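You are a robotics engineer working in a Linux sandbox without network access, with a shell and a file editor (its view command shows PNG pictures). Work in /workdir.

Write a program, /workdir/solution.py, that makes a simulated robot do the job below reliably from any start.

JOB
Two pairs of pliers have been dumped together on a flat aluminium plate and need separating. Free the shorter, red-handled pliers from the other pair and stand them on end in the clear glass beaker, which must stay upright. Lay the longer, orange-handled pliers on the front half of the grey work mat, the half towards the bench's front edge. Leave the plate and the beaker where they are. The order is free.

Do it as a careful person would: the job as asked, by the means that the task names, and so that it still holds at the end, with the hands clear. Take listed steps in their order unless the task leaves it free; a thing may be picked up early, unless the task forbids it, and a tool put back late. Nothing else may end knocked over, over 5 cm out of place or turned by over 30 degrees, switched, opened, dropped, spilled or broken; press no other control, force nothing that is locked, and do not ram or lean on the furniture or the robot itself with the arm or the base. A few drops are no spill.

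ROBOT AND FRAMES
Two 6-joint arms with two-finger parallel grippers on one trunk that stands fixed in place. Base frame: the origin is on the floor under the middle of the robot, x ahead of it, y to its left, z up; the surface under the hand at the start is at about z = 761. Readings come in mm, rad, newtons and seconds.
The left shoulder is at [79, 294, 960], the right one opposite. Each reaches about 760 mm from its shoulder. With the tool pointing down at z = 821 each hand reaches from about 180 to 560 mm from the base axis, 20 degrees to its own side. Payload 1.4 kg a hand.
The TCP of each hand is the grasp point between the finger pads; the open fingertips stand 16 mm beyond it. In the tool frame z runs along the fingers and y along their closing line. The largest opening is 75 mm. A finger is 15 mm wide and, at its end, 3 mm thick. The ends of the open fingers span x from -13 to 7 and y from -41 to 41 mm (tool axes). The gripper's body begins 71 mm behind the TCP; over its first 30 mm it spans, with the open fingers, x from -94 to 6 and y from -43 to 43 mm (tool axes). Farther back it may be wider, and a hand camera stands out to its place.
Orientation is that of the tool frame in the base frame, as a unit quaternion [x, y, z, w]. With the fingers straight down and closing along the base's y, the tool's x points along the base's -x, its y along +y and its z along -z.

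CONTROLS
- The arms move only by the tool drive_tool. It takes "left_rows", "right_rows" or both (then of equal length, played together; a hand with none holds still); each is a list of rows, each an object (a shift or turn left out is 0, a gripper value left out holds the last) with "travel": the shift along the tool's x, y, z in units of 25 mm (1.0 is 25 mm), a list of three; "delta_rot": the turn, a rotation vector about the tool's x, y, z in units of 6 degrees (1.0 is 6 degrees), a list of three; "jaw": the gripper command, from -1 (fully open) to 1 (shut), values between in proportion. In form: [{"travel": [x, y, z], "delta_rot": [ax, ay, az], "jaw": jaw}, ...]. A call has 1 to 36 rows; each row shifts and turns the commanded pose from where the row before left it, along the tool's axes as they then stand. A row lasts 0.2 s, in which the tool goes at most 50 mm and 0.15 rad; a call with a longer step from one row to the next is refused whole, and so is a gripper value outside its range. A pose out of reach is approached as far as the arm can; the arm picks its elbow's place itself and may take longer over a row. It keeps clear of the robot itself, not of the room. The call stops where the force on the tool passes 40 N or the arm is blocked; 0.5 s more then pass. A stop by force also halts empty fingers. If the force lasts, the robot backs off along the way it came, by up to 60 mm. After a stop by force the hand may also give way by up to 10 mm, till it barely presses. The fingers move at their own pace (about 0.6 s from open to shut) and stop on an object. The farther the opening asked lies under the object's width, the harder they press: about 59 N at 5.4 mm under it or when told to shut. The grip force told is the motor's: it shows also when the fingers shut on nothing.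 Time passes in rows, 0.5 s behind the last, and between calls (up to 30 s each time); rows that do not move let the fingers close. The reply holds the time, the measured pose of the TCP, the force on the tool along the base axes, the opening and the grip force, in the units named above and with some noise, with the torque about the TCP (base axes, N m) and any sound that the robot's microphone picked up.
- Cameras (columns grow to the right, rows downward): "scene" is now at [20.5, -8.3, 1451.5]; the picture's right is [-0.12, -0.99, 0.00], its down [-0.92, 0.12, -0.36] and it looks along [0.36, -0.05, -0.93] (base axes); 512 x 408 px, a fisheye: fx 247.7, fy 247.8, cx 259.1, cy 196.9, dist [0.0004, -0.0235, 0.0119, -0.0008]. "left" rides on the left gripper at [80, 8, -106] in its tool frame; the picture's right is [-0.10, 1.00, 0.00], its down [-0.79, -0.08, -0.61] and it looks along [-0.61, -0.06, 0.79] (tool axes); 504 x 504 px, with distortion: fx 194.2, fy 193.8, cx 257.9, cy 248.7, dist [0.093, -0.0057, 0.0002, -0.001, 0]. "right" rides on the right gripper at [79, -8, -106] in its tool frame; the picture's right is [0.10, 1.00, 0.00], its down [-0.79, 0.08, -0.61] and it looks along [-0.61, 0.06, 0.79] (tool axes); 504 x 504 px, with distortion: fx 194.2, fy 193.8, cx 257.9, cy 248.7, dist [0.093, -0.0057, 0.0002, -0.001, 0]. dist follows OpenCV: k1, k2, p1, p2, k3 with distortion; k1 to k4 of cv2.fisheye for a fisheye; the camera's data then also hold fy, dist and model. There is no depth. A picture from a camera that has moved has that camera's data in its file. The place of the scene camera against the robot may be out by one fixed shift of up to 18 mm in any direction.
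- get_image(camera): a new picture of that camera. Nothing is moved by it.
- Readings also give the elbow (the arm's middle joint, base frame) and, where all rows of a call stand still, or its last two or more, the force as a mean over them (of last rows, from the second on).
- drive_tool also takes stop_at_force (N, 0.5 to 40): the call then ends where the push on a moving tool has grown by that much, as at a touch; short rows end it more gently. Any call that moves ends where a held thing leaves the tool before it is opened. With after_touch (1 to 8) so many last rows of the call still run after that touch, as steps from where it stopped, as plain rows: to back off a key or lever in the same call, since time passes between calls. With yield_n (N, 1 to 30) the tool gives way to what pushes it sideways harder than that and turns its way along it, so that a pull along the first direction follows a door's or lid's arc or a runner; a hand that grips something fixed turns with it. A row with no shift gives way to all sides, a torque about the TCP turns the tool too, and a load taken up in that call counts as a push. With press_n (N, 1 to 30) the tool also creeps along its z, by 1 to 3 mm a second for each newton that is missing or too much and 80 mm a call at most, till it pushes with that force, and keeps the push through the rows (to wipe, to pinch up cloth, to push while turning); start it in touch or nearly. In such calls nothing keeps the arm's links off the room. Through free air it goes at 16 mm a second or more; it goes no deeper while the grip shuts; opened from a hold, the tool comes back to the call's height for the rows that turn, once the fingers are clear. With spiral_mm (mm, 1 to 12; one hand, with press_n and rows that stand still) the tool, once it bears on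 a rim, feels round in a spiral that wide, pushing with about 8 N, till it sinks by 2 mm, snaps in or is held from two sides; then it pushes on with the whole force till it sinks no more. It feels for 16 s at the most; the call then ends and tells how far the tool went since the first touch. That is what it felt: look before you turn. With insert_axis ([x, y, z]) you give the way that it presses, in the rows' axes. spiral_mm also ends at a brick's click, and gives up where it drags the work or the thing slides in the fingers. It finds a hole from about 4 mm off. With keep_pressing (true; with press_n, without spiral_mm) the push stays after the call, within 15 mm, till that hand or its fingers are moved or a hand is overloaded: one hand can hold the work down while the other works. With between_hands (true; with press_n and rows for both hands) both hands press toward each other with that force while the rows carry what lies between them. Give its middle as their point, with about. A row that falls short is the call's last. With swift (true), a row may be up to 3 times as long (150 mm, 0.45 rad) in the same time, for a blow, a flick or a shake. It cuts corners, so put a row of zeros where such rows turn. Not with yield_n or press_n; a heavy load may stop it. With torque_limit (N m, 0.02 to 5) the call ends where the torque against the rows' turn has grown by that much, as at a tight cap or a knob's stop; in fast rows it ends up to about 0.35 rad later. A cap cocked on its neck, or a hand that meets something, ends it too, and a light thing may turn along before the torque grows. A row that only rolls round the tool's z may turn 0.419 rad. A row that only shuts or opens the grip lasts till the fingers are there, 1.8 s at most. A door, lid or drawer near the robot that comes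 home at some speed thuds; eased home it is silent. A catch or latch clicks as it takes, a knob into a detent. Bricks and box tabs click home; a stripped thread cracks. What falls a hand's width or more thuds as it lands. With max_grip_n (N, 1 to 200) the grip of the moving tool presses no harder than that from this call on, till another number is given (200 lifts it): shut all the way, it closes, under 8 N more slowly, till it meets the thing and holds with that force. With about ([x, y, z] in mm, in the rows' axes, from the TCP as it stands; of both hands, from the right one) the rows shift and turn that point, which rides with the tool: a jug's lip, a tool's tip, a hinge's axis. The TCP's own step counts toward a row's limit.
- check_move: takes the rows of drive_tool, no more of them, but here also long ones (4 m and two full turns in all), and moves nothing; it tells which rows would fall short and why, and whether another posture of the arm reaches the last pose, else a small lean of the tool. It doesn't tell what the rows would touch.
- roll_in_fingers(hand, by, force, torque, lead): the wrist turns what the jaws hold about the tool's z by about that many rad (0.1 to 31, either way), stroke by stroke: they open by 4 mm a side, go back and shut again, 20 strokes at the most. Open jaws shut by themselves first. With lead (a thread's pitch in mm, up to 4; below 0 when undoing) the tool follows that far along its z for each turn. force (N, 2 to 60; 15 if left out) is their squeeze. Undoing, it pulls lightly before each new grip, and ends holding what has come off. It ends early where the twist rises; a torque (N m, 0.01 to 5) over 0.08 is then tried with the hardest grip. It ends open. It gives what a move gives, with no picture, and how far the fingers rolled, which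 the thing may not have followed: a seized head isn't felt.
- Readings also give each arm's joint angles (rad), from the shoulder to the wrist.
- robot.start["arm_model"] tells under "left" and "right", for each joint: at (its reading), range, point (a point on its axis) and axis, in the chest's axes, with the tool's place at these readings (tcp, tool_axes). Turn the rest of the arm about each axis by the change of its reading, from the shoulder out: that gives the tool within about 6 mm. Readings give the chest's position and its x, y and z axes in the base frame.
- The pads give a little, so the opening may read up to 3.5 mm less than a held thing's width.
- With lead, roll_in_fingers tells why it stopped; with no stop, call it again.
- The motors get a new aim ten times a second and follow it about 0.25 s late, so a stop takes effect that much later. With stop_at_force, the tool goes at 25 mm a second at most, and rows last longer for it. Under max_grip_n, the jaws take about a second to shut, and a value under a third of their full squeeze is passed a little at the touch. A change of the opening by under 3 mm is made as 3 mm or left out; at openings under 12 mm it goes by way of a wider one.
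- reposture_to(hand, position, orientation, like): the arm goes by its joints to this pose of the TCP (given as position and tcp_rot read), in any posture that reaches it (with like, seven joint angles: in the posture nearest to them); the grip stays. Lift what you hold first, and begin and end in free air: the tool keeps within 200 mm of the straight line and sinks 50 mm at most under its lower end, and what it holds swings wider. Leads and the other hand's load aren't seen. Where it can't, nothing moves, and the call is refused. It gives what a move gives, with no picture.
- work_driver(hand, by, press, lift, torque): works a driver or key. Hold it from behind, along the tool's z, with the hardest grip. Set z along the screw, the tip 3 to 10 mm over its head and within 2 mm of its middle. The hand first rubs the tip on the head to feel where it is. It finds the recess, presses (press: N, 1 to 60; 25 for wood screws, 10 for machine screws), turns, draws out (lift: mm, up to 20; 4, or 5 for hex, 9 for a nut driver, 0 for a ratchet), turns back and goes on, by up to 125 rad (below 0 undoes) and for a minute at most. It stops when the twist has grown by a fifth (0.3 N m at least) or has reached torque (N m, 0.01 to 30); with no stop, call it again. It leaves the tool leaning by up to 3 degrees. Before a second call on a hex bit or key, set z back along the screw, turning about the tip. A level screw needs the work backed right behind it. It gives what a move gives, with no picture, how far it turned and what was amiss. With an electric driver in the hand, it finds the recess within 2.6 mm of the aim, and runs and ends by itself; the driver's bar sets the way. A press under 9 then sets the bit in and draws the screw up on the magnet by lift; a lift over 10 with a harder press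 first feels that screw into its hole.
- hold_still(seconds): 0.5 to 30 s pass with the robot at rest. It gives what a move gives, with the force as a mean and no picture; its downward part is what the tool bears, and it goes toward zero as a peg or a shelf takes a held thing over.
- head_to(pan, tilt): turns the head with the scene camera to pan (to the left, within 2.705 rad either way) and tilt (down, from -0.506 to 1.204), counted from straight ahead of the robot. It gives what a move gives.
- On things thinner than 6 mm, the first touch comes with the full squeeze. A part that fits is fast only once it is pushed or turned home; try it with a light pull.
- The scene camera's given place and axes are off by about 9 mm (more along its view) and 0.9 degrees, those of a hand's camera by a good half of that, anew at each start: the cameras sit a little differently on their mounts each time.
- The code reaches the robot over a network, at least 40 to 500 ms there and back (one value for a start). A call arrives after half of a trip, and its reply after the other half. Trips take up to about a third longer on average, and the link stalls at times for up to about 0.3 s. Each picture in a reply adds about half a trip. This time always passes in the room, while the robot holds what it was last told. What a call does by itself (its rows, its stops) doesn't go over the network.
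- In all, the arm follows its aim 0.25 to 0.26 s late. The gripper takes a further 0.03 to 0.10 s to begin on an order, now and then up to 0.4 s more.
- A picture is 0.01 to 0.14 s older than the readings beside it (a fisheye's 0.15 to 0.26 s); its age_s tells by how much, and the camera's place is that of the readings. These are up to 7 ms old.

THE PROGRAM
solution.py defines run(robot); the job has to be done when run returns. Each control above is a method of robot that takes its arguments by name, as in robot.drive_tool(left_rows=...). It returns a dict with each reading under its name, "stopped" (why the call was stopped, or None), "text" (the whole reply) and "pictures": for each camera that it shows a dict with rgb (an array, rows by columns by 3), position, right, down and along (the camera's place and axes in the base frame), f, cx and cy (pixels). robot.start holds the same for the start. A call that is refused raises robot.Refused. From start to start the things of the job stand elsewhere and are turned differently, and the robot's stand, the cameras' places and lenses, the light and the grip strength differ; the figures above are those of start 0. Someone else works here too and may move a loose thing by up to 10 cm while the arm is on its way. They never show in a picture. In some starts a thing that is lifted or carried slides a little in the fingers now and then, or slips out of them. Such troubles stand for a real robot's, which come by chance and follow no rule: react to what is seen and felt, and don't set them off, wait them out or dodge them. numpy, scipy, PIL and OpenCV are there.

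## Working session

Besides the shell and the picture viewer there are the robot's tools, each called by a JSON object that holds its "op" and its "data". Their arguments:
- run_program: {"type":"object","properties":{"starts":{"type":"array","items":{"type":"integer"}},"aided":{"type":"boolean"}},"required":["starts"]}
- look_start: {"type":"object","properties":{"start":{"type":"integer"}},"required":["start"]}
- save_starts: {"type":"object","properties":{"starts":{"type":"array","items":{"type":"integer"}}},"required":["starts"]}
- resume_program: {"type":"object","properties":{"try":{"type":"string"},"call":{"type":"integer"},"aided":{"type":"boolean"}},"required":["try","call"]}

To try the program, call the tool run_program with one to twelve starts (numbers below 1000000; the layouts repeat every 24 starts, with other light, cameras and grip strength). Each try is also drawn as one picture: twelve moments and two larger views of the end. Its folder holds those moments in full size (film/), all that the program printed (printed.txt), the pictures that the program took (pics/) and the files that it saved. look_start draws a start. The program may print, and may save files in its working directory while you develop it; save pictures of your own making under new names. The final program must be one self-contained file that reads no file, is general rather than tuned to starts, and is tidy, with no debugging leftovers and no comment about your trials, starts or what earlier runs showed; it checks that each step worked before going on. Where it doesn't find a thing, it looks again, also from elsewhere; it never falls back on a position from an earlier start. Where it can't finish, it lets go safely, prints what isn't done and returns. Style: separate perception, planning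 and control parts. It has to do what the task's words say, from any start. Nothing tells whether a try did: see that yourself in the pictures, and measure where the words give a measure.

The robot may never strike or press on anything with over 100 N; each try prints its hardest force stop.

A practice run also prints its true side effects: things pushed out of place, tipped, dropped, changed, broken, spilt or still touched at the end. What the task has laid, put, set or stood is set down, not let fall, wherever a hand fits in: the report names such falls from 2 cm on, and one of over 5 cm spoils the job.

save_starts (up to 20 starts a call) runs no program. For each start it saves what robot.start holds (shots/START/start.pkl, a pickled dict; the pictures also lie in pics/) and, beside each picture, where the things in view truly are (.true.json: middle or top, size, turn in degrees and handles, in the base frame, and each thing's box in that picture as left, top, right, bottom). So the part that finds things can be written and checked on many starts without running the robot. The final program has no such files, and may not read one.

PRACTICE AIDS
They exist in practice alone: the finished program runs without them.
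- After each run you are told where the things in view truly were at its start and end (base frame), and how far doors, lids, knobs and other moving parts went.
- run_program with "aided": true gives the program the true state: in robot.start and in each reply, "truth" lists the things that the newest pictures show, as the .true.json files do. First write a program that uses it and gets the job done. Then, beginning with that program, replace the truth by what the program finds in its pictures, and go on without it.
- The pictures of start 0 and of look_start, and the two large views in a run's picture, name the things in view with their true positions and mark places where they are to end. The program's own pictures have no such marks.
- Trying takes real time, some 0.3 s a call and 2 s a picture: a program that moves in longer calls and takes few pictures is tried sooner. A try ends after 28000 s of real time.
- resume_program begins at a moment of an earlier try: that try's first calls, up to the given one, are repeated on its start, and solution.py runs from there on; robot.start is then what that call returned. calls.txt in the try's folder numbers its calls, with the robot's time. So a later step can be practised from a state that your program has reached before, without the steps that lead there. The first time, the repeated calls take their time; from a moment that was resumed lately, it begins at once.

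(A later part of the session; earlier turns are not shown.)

```bash
cd /workdir; cat src/p0_base.py src/p1a_perception.py
```

```text
"""Separate two pairs of pliers: red on end into the beaker, orange onto the mat.

The file has four parts: geometry, perception, planning and control.
Lengths are in mm, angles in rad, poses are 4 x 4 matrices. The "world" is
the base frame as the scene camera sees it; each hand is tied to that world
anew with every picture that it takes.
"""
import itertools
from dataclasses import dataclass, replace
from functools import cached_property

import cv2
import numpy as np
from scipy import ndimage
from scipy.interpolate import CubicSpline
from scipy.spatial import cKDTree
from scipy.spatial.transform import Rotation

# ============================================================================
# Geometry
# ============================================================================

DEG = np.pi / 180
UP = np.array([0.0, 0.0, 1.0])

BENCH_Z = 761.0
MAT_Z = BENCH_Z + 1.0
PLATE_Z = BENCH_Z + 8.0
MAT_SIZE = (368.5, 594.0)
PLATE_SIZE = (130.0, 240.0)
RIM_RADIUS = 34.0
RIM_Z = BENCH_Z + 93.5
BEAKER_DEPTH = 89.5

FULL_OPENING = 75.0
FINGER_END = np.array([[7.0, 0.0, 16.0], [-12.0, 0.0, 16.0]])


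def frame(position=(0, 0, 0), turn=(0, 0, 0)):
    """A pose from a position and a rotation vector or matrix."""
    turn = np.asarray(turn, float)
    pose = np.eye(4)
    pose[:3, :3] = turn if turn.ndim == 2 else Rotation.from_rotvec(turn).as_matrix()
    pose[:3, 3] = position
    return pose


def level_frame(x, y, z, yaw=0.0):
    return frame((x, y, z), (0, 0, yaw))


def flattened(pose, z):
    return level_frame(pose[0, 3], pose[1, 3], z, yaw_of(pose))


def shifted(pose, shift):
    """The pose moved along the world's axes."""
    return frame(shift) @ pose


def inverse(pose):
    return np.linalg.inv(pose)


def carry(pose, points):
    """Points given in a pose's own axes, in the axes that the pose is given in."""
    return np.asarray(points, float) @ pose[:3, :3].T + pose[:3, 3]


def unit(vectors):
    vectors = np.asarray(vectors, float)
    return vectors / (np.linalg.norm(vectors, axis=-1, keepdims=True) + 1e-12)


def yaw_of(pose):
    return np.arctan2(pose[1, 0], pose[0, 0])


def turn_between(start, end):
    """The rotation vector from one pose to another, in the first one's axes."""
    return Rotation.from_matrix(start[:3, :3].T @ end[:3, :3]).as_rotvec()


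def gap(first, second):
    """Distance and angle between two poses."""
    return (np.linalg.norm(first[:3, 3] - second[:3, 3]),
            np.linalg.norm(turn_between(first, second)))


def line_between(start, end, step, turn_step):
    """Evenly spaced poses after start, up to and including end."""
    distance, angle = gap(start, end)
    count = max(1, int(np.ceil(max(distance / step, angle / turn_step))))
    share = np.arange(1, count + 1)[:, None] / count
    poses = np.tile(np.eye(4), (count, 1, 1))
    turns = Rotation.from_rotvec(share * turn_between(start, end)).as_matrix()
    poses[:, :3, :3] = start[:3, :3] @ turns
    poses[:, :3, 3] = start[:3, 3] + share * (end[:3, 3] - start[:3, 3])
    return poses


# ============================================================================
# Perception
# ============================================================================

class View:
    """A picture with its camera's model and the colour cues drawn from it."""

    WOOD = (0.17, 0.45)  # log(red / green) and log(green / blue) of the bench

    def __init__(self, picture):
        self.rgb = np.asarray(picture["rgb"])
        axes = np.column_stack([picture["right"], picture["down"], picture["along"]])
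        self.pose = frame(picture["position"], Rotation.from_matrix(axes).as_matrix())
        self.focal = np.array([picture["f"], picture.get("fy", picture["f"])])
        self.middle = np.array([picture["cx"], picture["cy"]])
        self.dist = np.zeros(5)
        given = picture.get("dist", ())
        self.dist[:len(given)] = given
        self.fisheye = picture.get("model") == "fisheye"
        self.open = np.ones(self.rgb.shape[:2], np.float32)

    @property
    def eye(self):
        return self.pose[:3, 3]

    def project(self, points):
        """Pixels of world points; what the lens cannot see lands outside the picture."""
        x, y, z = np.moveaxis((points - self.eye) @ self.pose[:3, :3], -1, 0)
        k = self.dist
        radius = np.hypot(x, y) + 1e-9
        if self.fisheye:
            angle = np.minimum(np.arctan2(radius, z), 1.5)
            s = angle ** 2
            gain = angle * (1 + s * (k[0] + s * (k[1] + s * (k[2] + s * k[3])))) / radius
            u, v = x * gain, y * gain
        else:
            depth = np.maximum(z, radius / 2.2)
            a, b = x / depth, y / depth
            s = a * a + b * b
            gain = 1 + s * (k[0] + s * (k[1] + s * k[4]))
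            u = a * gain + 2 * k[2] * a * b + k[3] * (s + 2 * a * a)
            v = b * gain + k[2] * (s + 2 * b * b) + 2 * k[3] * a * b
        return np.stack([u, v], -1) * self.focal + self.middle

    def silhouette(self, points, margin):
        """The pixels covered by the hull of these world points."""
        mask = np.zeros(self.open.shape, np.uint8)
        hull = cv2.convexHull(np.round(self.project(points)).astype(np.int32))
        cv2.fillConvexPoly(mask, hull, 1)
        cv2.polylines(mask, [hull], True, 1, 2 * margin + 1)
        return mask > 0

    def hide(self, points, margin):
        self.open[self.silhouette(points, margin)] = 0

    @staticmethod
    def sample(image, pixels):
        return ndimage.map_coordinates(image, [pixels[..., 1], pixels[..., 0]], order=1)

    @cached_property
    def _logs(self):
        return np.log(cv2.GaussianBlur(self.rgb.astype(np.float32), (0, 0), 0.6) + 8)

    @cached_property
    def chroma(self):
        """Log colour ratios, freed of the camera's cast by way of the wooden bench."""
        a = self._logs[..., 0] - self._logs[..., 1]
        b = self._logs[..., 1] - self._logs[..., 2]
        wood = (b > 0.22) & (b < 0.8) & (a > -0.15) & (a < 0.4) & (self.light > np.log(90))
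        if wood.sum() < 2000:
            return a, b
        return a - np.median(a[wood]) + self.WOOD[0], b - np.median(b[wood]) + self.WOOD[1]

    @cached_property
    def light(self):
        return self._logs.mean(-1)

    # Each cue is near 1 on its thing and near 0 or below elsewhere.

    @cached_property
    def red(self):
        a, b = self.chroma
        return (a - b - 0.05) / 0.7

    @cached_property
    def orange(self):
        a, b = self.chroma
        return (np.minimum(a, b + 0.1) - 0.2) / 0.35

    @cached_property
    def grey(self):
        a, b = self.chroma
        return np.minimum((0.5 - b - 0.5 * a) / 0.4, 1.3) - 2 * np.maximum(a - 0.35, 0)

    @cached_property
    def dark(self):
        return 1 - np.exp(self.light) / 130

    @cached_property
    def line(self):
        """Thin lines that are darker than what lies on both sides of them."""
        size = 5 if self.fisheye else 9
        kernel = cv2.getStructuringElement(cv2.MORPH_ELLIPSE, (size, size))
        depth = cv2.morphologyEx(self.light, cv2.MORPH_BLACKHAT, kernel)
        return np.tanh(depth / (0.15 if self.fisheye else 0.4))

    def edges(self, shape, pixels, across, radius):
        """How far along `across` the shape's edge lies from each pixel, and if there is one."""
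        steps = np.arange(-radius - 2, radius + 2.01, 0.25)
        probes = pixels[:, None] + steps[:, None] * across[:, None]
        profile = self.sample(getattr(self, shape.cue), probes)
        if shape.cue == "line":
            strength = ndimage.gaussian_filter1d(profile, 4, axis=1)
        else:
            strength = -12 * ndimage.gaussian_filter1d(profile, 3, axis=1, order=1)
            strength *= np.roll(profile, 8, axis=1) > shape.inside
        blocked = ndimage.minimum_filter1d(self.sample(self.open, probes), 13, axis=1) < 0.99
        strength[blocked] = 0
        favour = (np.abs(steps) <= radius) * (1 - 0.4 * (steps / radius) ** 2)
        best = np.clip((np.minimum(strength, 2) * favour).argmax(1), 1, len(steps) - 2)
        before, peak, after = (strength[np.arange(len(best)), best + i] for i in (-1, 0, 1))
        fine = (after - before) / np.maximum(4 * peak - 2 * before - 2 * after, 1e-6)
        return steps[best] + 0.25 * np.clip(fine, -1, 1), peak > 0.2, ~blocked[:, len(steps) // 2]


class Outline:
    """A rigid shape, given by points on its edge, their outward normals and their tangents."""

    def __init__(self, cue, points, normals, tangents=None, inside=0.4):
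        self.cue, self.inside = cue, inside
        self.points, self.normals = np.asarray(points, float), np.asarray(normals, float)
        self.tangents = np.cross(self.normals, UP) if tangents is None else unit(tangents)

    def outline(self, eye):
        return self.points, self.normals, self.tangents

    def splayed(self, points, splay):
        return points

    def moved(self, pose):
        turn = pose[:3, :3].T
        return Outline(self.cue, carry(pose, self.points), self.normals @ turn, self.tangents @ turn)

    @classmethod
    def rectangle(cls, size, spacing):
        corners = np.array([[-1, -1, 0], [1, -1, 0], [1, 1, 0], [-1, 1, 0]]) * [*size, 0] / 2
        points, normals = [], []
        for start, end in zip(corners, np.roll(corners, -1, axis=0)):
            for share in np.linspace(0.04, 0.96, int(np.linalg.norm(end - start) / spacing)):
                points.append(start + share * (end - start))
                normals.append(np.cross(unit(end - start), UP))
        return cls("grey", points, normals)

    @classmethod
    def ring(cls, radius):
        angles = np.linspace(0, 2 * np.pi, 72, endpoint=False)
        normals = np.column_stack([np.cos(angles), np.sin(angles), 0 * angles])
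        return cls("line", radius * normals, normals)

    @classmethod
    def fingertips(cls, opening):
        """The fingers' ends as the hand's camera sees them, in the tool's axes."""
        strokes = [((4, 0, 16), (-6, 0, 16), (0, -1, 0), 4),
                   ((-11, 0, 13), (-27, 0, -2), (0, -1, 0), 6),
                   ((7, 3.6, 12), (6, 7.5, -12), (0, 1, 0), 10),
                   ((7, 1.3, 16), (7, 1.9, 16), (1, 0, 1), 3)]
        points, normals, tangents = [], [], []
        for side in (np.array([1, 1, 1]), np.array([1, -1, 1])):
            for start, end, normal, count in strokes:
                points += list((np.linspace(start, end, count) + (0, opening / 2, 0)) * side)
                normals += [unit(normal) * side] * count
                tangents += [np.subtract(end, start) * side] * count
        return cls("dark", points, normals, tangents, inside=-0.3)


class Pliers:
    """A kind of pliers, known by its two coloured handles.

    Its x runs toward the head, its z stands square on its flat side, and its origin
    lies midway between the handles. Each handle may be splayed outward about the pivot.
    """

    inside = 0.4
    HALF_THICKNESS = 7.0

    def __init__(self, cue, end, collar, pivot, spread, radius, head):
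        self.cue, self.end, self.collar, self.pivot, self.head = cue, end, collar, pivot, head
        self.tip = head[-1][0]
        stations = np.linspace(end, collar, len(spread))
        self.spread = CubicSpline(stations, spread)
        self.radius = CubicSpline(stations, radius)

    def width(self, x, splay=0.0):
        x = np.clip(x, self.end, self.collar)
        return 2 * float(self.spread(x) + self.radius(x) + (self.pivot - x) * np.tan(splay))

    def splayed(self, points, splay):
        x, y, z = (points - (self.pivot, 0, 0)).T
        angle = -splay * np.sign(y) * (x < 0)
        cos, sin = np.cos(angle), np.sin(angle)
        return np.column_stack([self.pivot + x * cos - y * sin, x * sin + y * cos, z])

    def outline(self, eye):
        x = np.linspace(self.end + 7, self.collar - 4, 20)
        points, normals = [], []
        for side in (1, -1):
            middles = np.column_stack([x, side * self.spread(x), 0 * x])
            along = np.column_stack([1 + 0 * x, side * self.spread(x, 1), 0 * x])
            across = unit(np.cross(along, middles - eye))
            axes = np.column_stack([self.radius(x), self.radius(x), self.HALF_THICKNESS + 0 * x])
            bulge = axes * unit(axes * across)
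            points += [middles + bulge, middles - bulge]
            normals += [across, -across]

            cap = np.array([self.end + 5, side * self.spread(self.end), 0])
            sideways = unit(np.cross(cap - eye, (1, 0, 0)))
            back = unit(np.cross(cap - eye, sideways))
            fan = unit([back + k * sideways for k in (-0.6, -0.2, 0.2, 0.6)])
            axes = np.array([5, self.radius(self.end), self.HALF_THICKNESS])
            points.append(cap + axes * unit(axes * fan))
            normals.append(fan)

            points.append([(self.collar, side * self.spread(self.collar) + y, 5) for y in (-2, 0, 2)])
            normals.append([(1, 0, 0)] * 3)
        points, normals = np.vstack(points), np.vstack(normals)
        return points, normals, unit(np.cross(normals, points - eye))

    @cached_property
    def footprint(self):
        """Points along the shut pair's outer edges and middle."""
        handles = [(x, self.width(x) / 2) for x in np.linspace(self.end, self.collar, 8)]
        return np.array([(x, side * half, 0) for x, half in handles + self.head for side in (-1, 0, 1)])


RED = Pliers("red", end=-50.6, collar=51.2, pivot=81.5, spread=(20.3, 20.8, 20.3, 17.7, 13.2),
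             radius=(6.1, 6.4, 6.4, 6.8, 8.5), head=[(75, 14), (100, 12), (122, 7)])
ORANGE = Pliers("orange", end=-80.3, collar=87.6, pivot=117.0, spread=(21.7, 22.5, 22.1, 19.0, 13.7),
                radius=(6.2, 6.4, 6.2, 7.0, 9.0), head=[(112, 20), (137, 25), (162, 24)])
PLATE = Outline.rectangle(PLATE_SIZE, 6)
MAT = Outline.rectangle(MAT_SIZE, 12)
RIM = Outline.ring(RIM_RADIUS)


@dataclass
class Placed:
    """A shape at a pose, and how well a picture bears that out."""

    shape: object
    pose: np.ndarray
    splay: float = 0.0
    hits: int = 0       # outline points that lie on an edge
    visible: int = 0    # outline points that the picture could show

    def sound(self, share, hits):
        return self.hits >= max(hits, share * self.visible)

    def at(self, pose):
        return replace(self, pose=pose)

    @property
    def footprint(self):
        return carry(self.pose, self.shape.splayed(self.shape.footprint, self.splay))


def best_of(matches):
    return max(matches, key=lambda match: match.hits)


def leeway(xy, z, tilt, yaw, splay=0.01):
    """How far a fit may stray: mm in and out of the shape's plane, then degrees."""
    return np.array([xy, xy, z, tilt * DEG, tilt * DEG, yaw * DEG, splay * DEG])


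def search(view, guess, reach, turns, cell=2.0):
    """Slide and turn a shape in its own plane; the best place for each turn, best first."""
    shape = guess.shape
    points, normals, _ = shape.outline(1e4 * UP)
    points = shape.splayed(points, guess.splay)
    if shape.cue == "line":
        taps, weights = [points, points - 7 * normals, points + 7 * normals], [1, -0.5, -0.5]
    else:
        taps, weights = [points - 4 * normals, points + 4 * normals], [1, -1]
    weights = np.repeat(weights, len(points)).astype(np.float32)
    taps = np.vstack(taps)

    border = int(np.linalg.norm(taps[:, :2], axis=1).max() / cell) + 2
    half = (np.broadcast_to(reach, 2) / cell).astype(int)
    x, y = np.meshgrid(*(np.arange(-h - border, h + border + 1) * cell for h in half), indexing="ij")
    pixels = view.project(carry(guess.pose, np.stack([x, y, 0 * x], -1)))
    neutral = 0.0 if shape.cue == "line" else 0.5
    plane = view.sample((np.clip(getattr(view, shape.cue), 0, 1) - neutral) * view.open, pixels)

    found = []
    for turn in turns:
        score = np.zeros(2 * half + 1, np.float32)
        cells = np.round(carry(level_frame(0, 0, 0, turn), taps)[:, :2] / cell).astype(int) + border
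        for (i, j), weight in zip(cells, weights):
            score += weight * plane[i:i + score.shape[0], j:j + score.shape[1]]
        best = (np.unravel_index(score.argmax(), score.shape) - half) * cell
        found.append((score.max(), guess.at(guess.pose @ level_frame(*best, 0, turn))))
    return [place for _, place in sorted(found, key=lambda entry: -entry[0])]


def fit(view, guess, stray, radii, start=None):
    """Adjust a shape's pose and splay till its outline lies on the picture's edges.

    `stray` is a leeway round the guess; each radius (pixels) is one round of looking for edges.
    """
    shape = guess.shape
    state = np.zeros(7)
    if start is not None:
        state[:6] = np.r_[carry(inverse(guess.pose), start[:3, 3]), turn_between(guess.pose, start)]
    stiffness = np.diag(1 / stray ** 2)
    nudges = np.diag([0.05] * 3 + [0.0005] * 4)

    def pose_at(values):
        return guess.pose @ frame(values[:3], values[3:6])

    def pixels_of(points, values):
        return view.project(carry(pose_at(values), shape.splayed(points, guess.splay + values[6])))

    for radius in radii:
        points, normals, tangents = shape.outline(carry(inverse(pose_at(state)), view.eye))
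        pixels = pixels_of(points, state)
        across = unit(pixels_of(points + tangents, state) - pixels)[:, ::-1] * (1, -1)
        across *= np.sign((across * (pixels_of(points + normals, state) - pixels)).sum(1))[:, None]
        shift, found, visible = view.edges(shape, pixels, across, radius)
        goals, across, points = (pixels + shift[:, None] * across)[found], across[found], points[found]

        def misses(values):
            return ((pixels_of(points, values) - goals) * across).sum(1)

        for _ in range(4):
            miss = misses(state)
            slope = np.column_stack([(misses(state + n) - miss) / n.sum() for n in nudges])
            weighted = slope.T / (1 + (miss / max(0.5, radius / 4)) ** 2)
            state = state - np.linalg.solve(weighted @ slope + stiffness,
                                            weighted @ miss + stiffness @ state)
    hits = int((np.abs(misses(state)) < 1.2).sum())
    return Placed(shape, pose_at(state), guess.splay + state[6], hits, int(visible.sum()))


def locate(view, guess, reach, turns, stray, radii, cell=2.0, tries=3):
    """Search for a shape round a guess, and refine the best places found."""
    places = search(view, guess, reach, np.asarray(turns) * DEG, cell)
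    return best_of([fit(view, place, stray, radii) for place in places[:tries]])
```

```bash
cd /workdir; cat src/p1b_survey.py src/p1c_hand.py
```

```text
# -- The scene camera's picture -----------------------------------------------

@dataclass
class Scene:
    """What the scene camera shows; the plate and the beaker's rim are None if it does not."""

    mat: np.ndarray
    plate: np.ndarray
    rim: np.ndarray
    lying: dict
    red_stands: bool
    clutter: np.ndarray


def head_down(azimuth):
    """The red pliers on end, with their tip at the origin and their underside toward azimuth."""
    return (level_frame(0, 0, 0, azimuth) @ frame(turn=(0, np.pi / 2, 0))
            @ frame((-RED.tip, 0, 0), (np.pi, 0, 0)))


def beaker_points(rim, loaded):
    """Points on the beaker's wall and, if it is loaded, round the pliers that stick out."""
    heights = np.arange(BENCH_Z - RIM_Z, 95 if loaded else 1, 8.5)
    return carry(rim, np.vstack([RIM.points[::3] * (1 + max(z, 0) / 80) + z * UP for z in heights]))


def ground_under(pose, plate):
    on_plate = plate is not None and np.all(
        np.abs(carry(inverse(plate), carry(pose, (45, 0, 0)))[:2]) < np.array(PLATE_SIZE) / 2)
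    return PLATE_Z if on_plate else BENCH_Z


def find_lying(view, pliers, plate, other=None):
    """Look all over the bench for a pair that lies flat, maybe on top of the other one."""
    stray = leeway(5, 2, 3, 5, 2)
    matches = []
    for splay in np.array([0, 4, 8, 13]) * DEG:
        guess = Placed(pliers, level_frame(420, 30, PLATE_Z + 8), splay)
        matches.append(locate(view, guess, (280, 500), range(0, 360, 6), stray, (3, 2, 1.5), 3, 5))
        if matches[-1].sound(0.8, 50):
            break
    match = best_of(matches)
    if not match.sound(0.6, 50):
        return None
    z = ground_under(match.pose, plate) + 8
    if other is not None and cKDTree(other.footprint).query(match.footprint[1::3])[0].min() < 18:
        z = other.pose[2, 3] + 12
    sight = match.pose[:3, 3] - view.eye
    pose = flattened(shifted(match.pose, sight * (z - match.pose[2, 3]) / sight[2]), z)
    return fit(view, match.at(pose), stray, (2, 1.5))


def find_standing(view, rim):
    """Look for the red pliers standing head down in the beaker."""
    foot = shifted(rim, -BEAKER_DEPTH * UP)
    matches = []
    for lean in [np.zeros(3), *(16 * DEG * RIM.normals[::12])]:
        for spin in np.arange(0, 180, 30) * DEG:
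            pose = foot @ frame(-45 * np.cross(lean, UP), lean) @ head_down(spin)
            matches.append(fit(view, Placed(RED, pose, 7 * DEG),
                               np.array([3, 6, 6, 0.3, 0.15, 0.15, 0.06]), (4, 2, 1.5)))
    return best_of(matches)


def bare_pixels(view, mat):
    """Where the scene camera sees nothing but bench or mat, lit or in shadow."""
    (a, b), light = view.chroma, view.light
    on_mat = view.silhouette(carry(mat, MAT.points), 2)
    usual_a, usual_b, usual_light = (np.median(image[on_mat]) for image in (a, b, light))
    mat_like = on_mat & (np.abs(a - usual_a) < 0.25) & (np.abs(b - usual_b) < 0.25)
    wood_like = (a > 0.02) & (a < 0.28) & (b > 0.2) & (b < 0.7)
    speckled = np.abs(light - ndimage.median_filter(light, 7)) > 0.11
    pale = on_mat & (light - ndimage.median_filter(light, 21) > 0.16) & (light > usual_light + 0.15)
    taken = ~(mat_like | wood_like) | speckled | pale | (light < usual_light - 1.1)
    return cv2.morphologyEx(taken.astype(np.uint8), cv2.MORPH_CLOSE, np.ones((5, 5))) == 0


def clutter_points(view, bare):
    """Points that things standing on the bench may take up, judged by their silhouettes."""
    x, y = np.meshgrid(np.arange(130, 860, 6.0), np.arange(-560, 640, 6.0), indexing="ij")

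    def seen(image, z):
        return view.sample(image, view.project(np.stack([x, y, z + 0 * x], -1)))

    lit = bare & (view.light > np.median(view.light[bare]) - 0.5)
    front_edge = x[np.argmax(seen(1.0 * lit, BENCH_Z).mean(1) > 0.6), 0]
    standing = x > front_edge + 20
    points = [np.column_stack([x[~standing], y[~standing], BENCH_Z + 0 * x[~standing]])]
    for level in range(30):
        z = BENCH_Z + 2 + 10 * level
        if level % 4 == 3:
            standing = ndimage.binary_dilation(standing)  # things may widen toward the top
        standing &= seen(1.0 * bare, z) < 0.6
        points.append(np.column_stack([x[standing], y[standing], z + 0 * x[standing]]))
    return np.vstack(points)


def read_scene(view, known_mat=None):
    """Find the things of the job; the mat levels the picture and anchors the world."""
    match = locate(view, Placed(MAT, level_frame(650, 150, MAT_Z)), (200, 350), range(-20, 21, 2),
                   leeway(20, 20, 1.5, 3), (4, 3, 2, 2), 3)
    if not match.sound(0.5, 70):
        return None
    mat = flattened(match.pose, MAT_Z)
    if known_mat is not None and gap(mat, known_mat)[0] < 20:
        mat = known_mat
    view.pose = mat @ inverse(match.pose) @ view.pose
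    bare = bare_pixels(view, mat)

    match = locate(view, Placed(PLATE, level_frame(380, 50, PLATE_Z)), (200, 300), range(-90, 90, 4),
                   leeway(10, 1, 0.3, 5), (3, 2, 2), 3)
    plate = flattened(match.pose, PLATE_Z) if match.sound(0.6, 60) else None
    if plate is not None:
        bare |= view.silhouette(carry(plate, PLATE.points), 3)

    match = locate(view, Placed(RIM, level_frame(380, -50, RIM_Z)), (220, 450), [0],
                   leeway(5, 2, 0.3, 0.01), (2, 1.5))
    rim = flattened(match.pose, RIM_Z) if match.sound(0.5, 36) else None

    orange = find_lying(view, ORANGE, plate)
    red = find_lying(view, RED, plate, orange)
    red_stands = False
    if rim is not None:
        red_stands = find_standing(view, rim).sound(0, 40 if red is None else red.hits + 1)
        bare |= view.silhouette(beaker_points(rim, red_stands), 2)
    lying = {pair.shape: pair for pair in (orange, None if red_stands else red) if pair}
    for pair in lying.values():
        bare |= view.silhouette(pair.footprint, 4)
    return Scene(mat, plate, rim, lying, red_stands, clutter_points(view, bare))


# -- The hands' pictures ------------------------------------------------------

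def find_fingers(view, tool, opening):
    """Where the hand's camera sees its own fingers; `tool` is where they should be."""
    guess = Placed(Outline.fingertips(opening), tool)
    starts = [tool @ frame((0.8 * up, side, 0.6 * up)) for up in (-10, 0, 10) for side in (-5, 0, 5)]
    match = best_of([fit(view, guess, leeway(8, 8, 0.01, 0.01), (6, 4, 2, 2), start) for start in starts])
    return match if match.sound(0, 34) else None


def hide_gripper(view, tool, opening):
    finger = np.array([(7, 0, 16), (-8, 0, 16), (7, 3, 16), (7, 0, -58), (2, 27, -58),
                       (-94, 0, -65), (-94, 20, -65)]) + (0, opening / 2, 0)
    body = [(x, y, z) for x in (6, -94) for y in (-55, 55) for z in (-66, -100)]
    for part in (finger, finger * (1, -1, 1), body):
        view.hide(carry(tool, part), 3)


def hide_pliers(view, pair):
    x = pair.shape.footprint[:, 0]
    thickness = Pliers.HALF_THICKNESS * pair.pose[:3, 2]
    for part in (pair.footprint[x <= pair.shape.collar], pair.footprint[x >= pair.shape.collar]):
        view.hide(np.vstack([part + thickness, part - thickness]), 3)


def find_held(view, tool, load):
    """Where a pair sits in the fingers; it may have slid along them or sagged."""
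    stray = np.array([15, 2, 4, 4 * DEG, 15 * DEG, 6 * DEG, 0.3 * DEG])
    matches = []
    for sag in np.array([0, -12, 12, -25, 25]) * DEG:
        guess = load.at(tool @ frame(turn=(0, sag, 0)) @ load.pose)
        matches.append(locate(view, guess, (40, 4), [0], stray, (8, 5, 3, 2, 2), tries=1))
        if matches[-1].sound(0.8, 25):
            break
    return best_of(matches) if best_of(matches).sound(0.5, 22) else None


def find_near(view, pair, reach):
    """A lying pair, near where it is expected."""
    match = locate(view, pair, reach, range(-12, 13, 4), leeway(8, 4, 5, 5, 1.5), (8, 5, 3, 2, 2))
    return match if match.sound(0.7, 30) else None


def find_plate(view, plate):
    match = locate(view, Placed(PLATE, plate), 50, range(-8, 9, 4), leeway(20, 15, 4, 4), (14, 8, 4, 2, 2))
    return match if match.sound(0.7, 40) else None


def find_mat(view, mat, pivot):
    """Where a point of the mat appears to be, judged by the edges in view."""
    guess = Placed(MAT.moved(inverse(pivot) @ mat), pivot)
    match = best_of([fit(view, guess, leeway(6, 6, 3, 3), (first, 10, 5, 3, 2)) for first in (10, 18, 28)])
    return match if match.sound(0.5, 15) else None


def find_rim(view, rim, reach):
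    """The beaker's rim, up to `reach` from where it is expected, sideways or in height."""
    guess, matches = Placed(RIM, rim), []
    for rise in np.linspace(-reach, reach, 1 + 2 * int(reach / 9)) * 0.8:
        start = search(view, guess.at(shifted(rim, rise * UP)), reach, [0], 1.5)[0]
        matches.append(fit(view, guess, leeway(reach / 2, reach / 3, 2.5, 0.01), (7, 4, 3, 2, 2), start.pose))
    return best_of(matches) if best_of(matches).sound(0.65, 25) else None
```

```bash
cd /workdir; cat src/p2_planning.py
```

```text
# ============================================================================
# Planning
# ============================================================================

GRIP_DEPTH = 5.5     # of the fingertips under the handles' middle plane
HOVER = 100.0        # height over a thing from which the hand first looks at it
SKIM = 20.0          # height at which the fingers clear a pair that lies flat

# Where along a pair it may be gripped, with the best rating that such a grip can earn,
# and by how many degrees the fingers may lean toward its head.
GRIP_PLACES = {RED: ((4, 2.0),), ORANGE: ((62, 2.0), (78, 0.9), (35, 0.8), (5, 0.55))}
GRIP_LEANS = {RED: (30, 25, 20, 15, 5), ORANGE: (12, 0, 24, -12, 33, -24, -33)}

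# Balls (x, y, z, radius) in the tool's axes that cover one finger and the gripper's body.
FINGER_BALLS = np.array([(0, 1, 12, 6), (-5, 6, -15, 10), (-5, 16, -50, 12),
                         (-40, 8, -25, 10), (-45, 14, -55, 12), (-85, 8, -62, 12)], float)
BODY_BALLS = np.array([(x, y, -85, 20) for x in (-12, -44, -76) for y in (-26, 26)]
                      + [(-44, 0, -120, 38), (-44, 0, -165, 40), (80, 0, -106, 28), (35, 0, -120, 22)])
FOREARM_RADIUS = 42.0

TRUNK = np.array([(130, y, z) for y in range(-400, 401, 20) for z in range(760, 981, 20)], float)


def angle_about(axis, start, end):
    """The turn about an axis that brings one direction nearest to another."""
    start, end = (v - (v @ axis)[..., None] * axis for v in (start, end))
    return np.arctan2(np.cross(start, end) @ axis, (start * end).sum(-1))


class Arm:
    """The kinematics of one arm, for many poses at a time."""

    JOINTS = [0, 1, 3, 4, 5, 6]

    def __init__(self, start, side):
        model = start["arm_model"][side]
        chest = frame(start["chest position"], np.transpose(start["chest axes"]))
        self.zero = np.array(model["at"])[self.JOINTS]
        self.low, self.high = np.array(model["range"])[self.JOINTS].T
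        self.points = carry(chest, np.array(model["point"])[self.JOINTS])
        self.axes = unit(np.array(model["axis"])[self.JOINTS] @ chest[:3, :3].T)
        self.home = chest @ frame(model["tcp"], Rotation.from_matrix(
            np.transpose(model["tool_axes"])).as_matrix())
        self.wrist = self.points[5] + self.axes[5] * ((self.points[4] - self.points[5]) @ self.axes[5])

    def _swing(self, joint, angles):
        poses = np.tile(np.eye(4), (len(angles), 1, 1))
        poses[:, :3, :3] = Rotation.from_rotvec(angles[:, None] * self.axes[joint]).as_matrix()
        poses[:, :3, 3] = self.points[joint] - poses[:, :3, :3] @ self.points[joint]
        return poses

    def forward(self, joints):
        """The tool's poses, and points along the forearm."""
        motion, hinges = np.eye(4), []
        for joint, angles in enumerate((joints - self.zero).T):
            motion = motion @ self._swing(joint, angles)
            hinges.append(motion[:, :3, :3] @ self.points[joint] + motion[:, :3, 3])
        return motion @ self.home, np.linspace(hinges[2], hinges[3], 6, axis=1)

    def solve(self, poses):
        """The joint angles for tool poses, and how far they stay from the arm's limits."""
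        base, pitch, yaw, roll = self.axes[[0, 1, 4, 5]]
        shoulder, elbow, hinge = self.points[1:4]
        motion = poses @ inverse(self.home)
        wrist = motion[:, :3, :3] @ self.wrist + motion[:, :3, 3]
        pan = angle_about(base, self.wrist - self.points[0], wrist - self.points[0])
        motion = self._swing(0, -pan) @ motion

        pointing = motion[:, :3, :3] @ roll
        at_home = angle_about(yaw, pitch, roll)
        sway = np.sign(at_home) * np.arccos(np.clip(pointing @ pitch, -1, 1)) - at_home
        swayed = self._swing(4, sway)[:, :3, :3]
        dip = angle_about(pitch, swayed @ roll, pointing)
        dipped = self._swing(1, dip)[:, :3, :3]
        spin = angle_about(roll, yaw, np.swapaxes(dipped @ swayed, 1, 2) @ motion[:, :3, :3] @ yaw)

        goal = motion[:, :3, :3] @ self.wrist + motion[:, :3, 3] + dipped @ (hinge - self.wrist)
        upper, fore, span = (np.linalg.norm(np.cross(v, pitch), axis=-1)
                             for v in (elbow - shoulder, hinge - elbow, goal - shoulder))
        bend = np.arccos(np.clip((span ** 2 - upper ** 2 - fore ** 2) / (2 * upper * fore), -1, 1))
        at_home = angle_about(pitch, elbow - shoulder, hinge - elbow)
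        flex = np.sign(at_home) * bend - at_home
        flexed = self._swing(2, flex)[:, :3, :3] @ (hinge - elbow) + elbow
        lift = angle_about(pitch, flexed - shoulder, goal - shoulder)

        signs = np.sign(self.axes[1:4] @ pitch)
        joints = self.zero + np.column_stack(
            [pan, signs[0] * lift, signs[1] * flex, signs[2] * (dip - lift - flex), sway, spin])
        middle = (self.low + self.high) / 2
        joints = middle + (joints - middle + np.pi) % (2 * np.pi) - np.pi
        margin = np.minimum(joints - self.low, self.high - joints).min(1)
        return joints, np.minimum(margin, (bend - 0.25) / 2)


def grip_on(place, lean, facing):
    """The tool's pose on a pair of pliers, with the fingers leaning toward their head.

    With facing 1 the hand's camera is on the side of the head, with -1 on that of the handles.
    """
    pose = frame(turn=(0, -lean, 0)) @ frame(turn=np.diag([facing, -facing, -1.0]))
    lowest = min(carry(pose, FINGER_END), key=lambda point: point[2])
    return shifted(pose, np.array([place, 0, -GRIP_DEPTH]) - lowest)


def held_width(load):
    """The handles' width between the fingers; a load's pose is given in the tool's axes."""
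    return load.shape.width(inverse(load.pose)[0, 3], load.splay)


def look_pose(rim, azimuth, side):
    """Where the red pliers are held while their hand looks past them at the rim."""
    return (level_frame(*rim[:3, 3], azimuth) @ frame((-115, 70 * side, 45), (0, 25 * DEG, 0))
            @ head_down(0))


def park_pose(side):
    """Where a hand is out of the scene camera's way."""
    sign = 1 if side == "left" else -1
    return level_frame(255, sign * 410, 1035, sign * 225 * DEG) @ frame(turn=(np.pi, 0, 0))


def staged(poses):
    """Where the hand waits before it comes in low, from the robot's side, to lay a thing down."""
    return shifted(poses, (-45, 0, 55))


def on_front_half(pair, mat):
    x, y, _ = carry(inverse(mat), pair.footprint).T
    return x.min() > -MAT_SIZE[0] / 2 - 10 and x.max() < 10 and np.abs(y).max() < MAT_SIZE[1] / 2


def hand_balls(load):
    finger = FINGER_BALLS + (0, (FULL_OPENING if load is None else held_width(load) + 10) / 2, 0, 0)
    return np.vstack([finger, finger * (1, -1, 1, 1), BODY_BALLS])


def load_balls(load):
    return np.column_stack([load.footprint, np.full(len(load.footprint), 6)])


def soft_cap(rating):
    return np.minimum(rating, 0.9 + 0.1 * rating)


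class Planner:
    """Chooses grips, resting places and routes in one surveyed scene.

    Choices are rated by their tightest margin: 1 is comfortable, 0 is no margin at all.
    """

    def __init__(self, scene):
        self.scene = scene
        beaker = [] if scene.rim is None else [beaker_points(scene.rim, scene.red_stands)]
        self.without_beaker = cKDTree(np.vstack([scene.clutter, TRUNK]))
        self.everything = cKDTree(np.vstack([scene.clutter, TRUNK] + beaker))

    def room(self, hand, joints, balls, obstacles, floor=-np.inf):
        """The least free space round the forearm and the tool's balls, per set of joint angles."""
        poses, forearm = hand.arm.forward(joints)
        centres = balls[:, :3] @ np.swapaxes(poses[:, :3, :3], 1, 2) + poses[:, None, :3, 3]
        centres = np.concatenate([centres, forearm], axis=1) + hand.offset
        radii = np.r_[balls[:, 3], np.full(forearm.shape[1], FOREARM_RADIUS)]
        distance = np.minimum(obstacles.query(centres, distance_upper_bound=85)[0], 85)
        return (np.minimum(distance, centres[..., 2] - floor) - radii).min(1)

    def rate(self, hand, stages, balls, obstacles, rating, bar=0.0):
        """Lower the ratings of choices by how well the hand takes up their poses in all stages."""
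        rating = np.array(rating, float)
        for with_room in (False, True):
            for poses in stages:
                alive = np.flatnonzero(rating > bar)
                if not len(alive):
                    return rating
                joints, margin = hand.arm.solve(shifted(poses[alive], -hand.offset))
                if with_room:
                    share = (self.room(hand, joints, balls, obstacles) - 2) / 23
                else:
                    share = margin / 0.2
                rating[alive] = np.minimum(rating[alive], soft_cap(share))
        return rating

    def route(self, hand, goal):
        """Poses, as the arm reads them, that lead to a goal clear of all things; or None."""
        arm = hand.arm
        ends = arm.solve(np.array([hand.reading, shifted(goal, -hand.offset)]))[0]
        ends = np.clip(ends, arm.low, arm.high)
        balls = hand_balls(hand.load)
        if hand.load is not None:
            balls = np.vstack([balls, load_balls(hand.load)])
        share = np.linspace(0, 1, 31)

        def room(joints):
            return self.room(hand, joints, balls, self.everything, floor=PLATE_Z + 15)

        first, last = np.minimum(room(ends) - 3, 30)
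        needed = np.interp(share, [0, 0.4, 0.6, 1], [first, 30, 30, last])
        scatter = np.random.default_rng(0).normal(size=(400, 6)) * np.linspace(0, 0.6, 400)[:, None]
        best, best_slack = None, -12
        for via in np.clip(ends.mean(0) + scatter, arm.low + 0.1, arm.high - 0.1):
            joints = np.clip(CubicSpline([0, 0.5, 1], [ends[0], via, ends[1]])(share), arm.low, arm.high)
            slack = (room(joints) - needed).min()
            if slack > best_slack:
                best, best_slack = joints, slack
            if slack >= 0:
                break
        return None if best is None else arm.forward(CubicSpline(share, best)(np.linspace(0, 1, 200)))[0]

    def stand(self, hand, load, bar=0.0):
        """Rating, and azimuth with looking side, for standing the load in the beaker."""
        rim, tool = self.scene.rim, inverse(load.pose)
        options = [(azimuth, side) for azimuth in np.arange(-180, 180, 7.5) * DEG for side in (1, -1)]
        looks = np.array([look_pose(rim, *option) for option in options]) @ tool
        entries = np.array([frame(rim[:3, 3]) @ head_down(azimuth) for azimuth, _ in options]) @ tool
        bottoms = shifted(entries, -BEAKER_DEPTH * UP)
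        stages = [bottoms, looks, shifted(entries, 25 * UP), bottoms @ frame((0, 0, -60))]
        rating = self.rate(hand, stages, hand_balls(None), self.without_beaker,
                           np.full(len(options), 2.0), bar)
        return rating.max(), options[rating.argmax()]

    def spots(self, pliers, area, size):
        """Poses of the pliers lying inside a rectangle, rated by their distance from edges and things."""
        cell, border = 4.0, 8.0
        half = np.array(size) / 2 + border
        x, y = np.meshgrid(*(np.arange(-h, h + 1, cell) for h in half), indexing="ij")
        ground = carry(area, np.stack([x, y, 0 * x], -1))
        ground[..., 2] = BENCH_Z + 2
        from_things = np.minimum(self.everything.query(ground, distance_upper_bound=60)[0], 60)
        from_edges = np.minimum(half[0] - np.abs(x), half[1] - np.abs(y)) - border
        free = soft_cap(np.minimum((from_things - 3) / 13, (from_edges + 3) / 16))
        places = np.column_stack([x[free > 0], y[free > 0]])
        poses, ratings = [], []
        for yaw in np.arange(0, 360, 4) * DEG:
            fitting, rating = places, np.full(len(places), 2.0)
            for point in carry(level_frame(0, 0, 0, yaw), pliers.footprint[::-1])[:, :2]:
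                cells = (fitting + point + half).T / cell
                rating = np.minimum(rating, ndimage.map_coordinates(free, cells, order=1))
                fitting, rating = fitting[rating > 0.05], rating[rating > 0.05]
            for index in np.argsort(-rating)[:150]:
                poses.append(area @ level_frame(*fitting[index], Pliers.HALF_THICKNESS + 1, yaw))
                ratings.append(rating[index])
        return np.reshape(poses, (-1, 4, 4)), np.array(ratings)

    @cached_property
    def mat_spots(self):
        """Resting places for the orange pliers on the mat's front half."""
        front_half = self.scene.mat @ frame((-MAT_SIZE[0] / 4, 0, 0))
        return self.spots(ORANGE, front_half, (MAT_SIZE[0] / 2, MAT_SIZE[1] - 50))

    def lay(self, hand, load, spots, bar=0.0):
        """Rating and pose of the best of these resting places."""
        poses, rating = spots
        if not len(poses):
            return 0.0, None
        tools = poses @ inverse(load.pose)
        stages = [tools, shifted(tools, SKIM * UP), staged(tools)]
        rating = self.rate(hand, stages, hand_balls(load), self.everything, rating, bar)
        return rating.max(), poses[rating.argmax()]

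    def pick(self, hands, pair, sequel):
        """Rating, hand and grip for taking up a pair; sequel(hand, load, bar) rates what follows."""
        best = (0.0, None, None)
        for (place, ceiling), hand, facing, lean in itertools.product(
                GRIP_PLACES[pair.shape], hands, (1, -1), GRIP_LEANS[pair.shape]):
            grip = grip_on(place, lean * DEG, facing)
            tool = (pair.pose @ grip)[None]
            bar = best[0] + 0.03
            play = (FULL_OPENING - pair.shape.width(place, pair.splay) - 4) / 10
            rating = self.rate(hand, [tool, shifted(tool, HOVER * UP)], hand_balls(None),
                               self.everything, [min(ceiling, play)], bar)[0]
            if rating > bar:
                rating = min(rating, sequel(hand, Placed(pair.shape, inverse(grip)), bar))
            if rating > bar:
                best = (rating, hand, grip)
        return best
```

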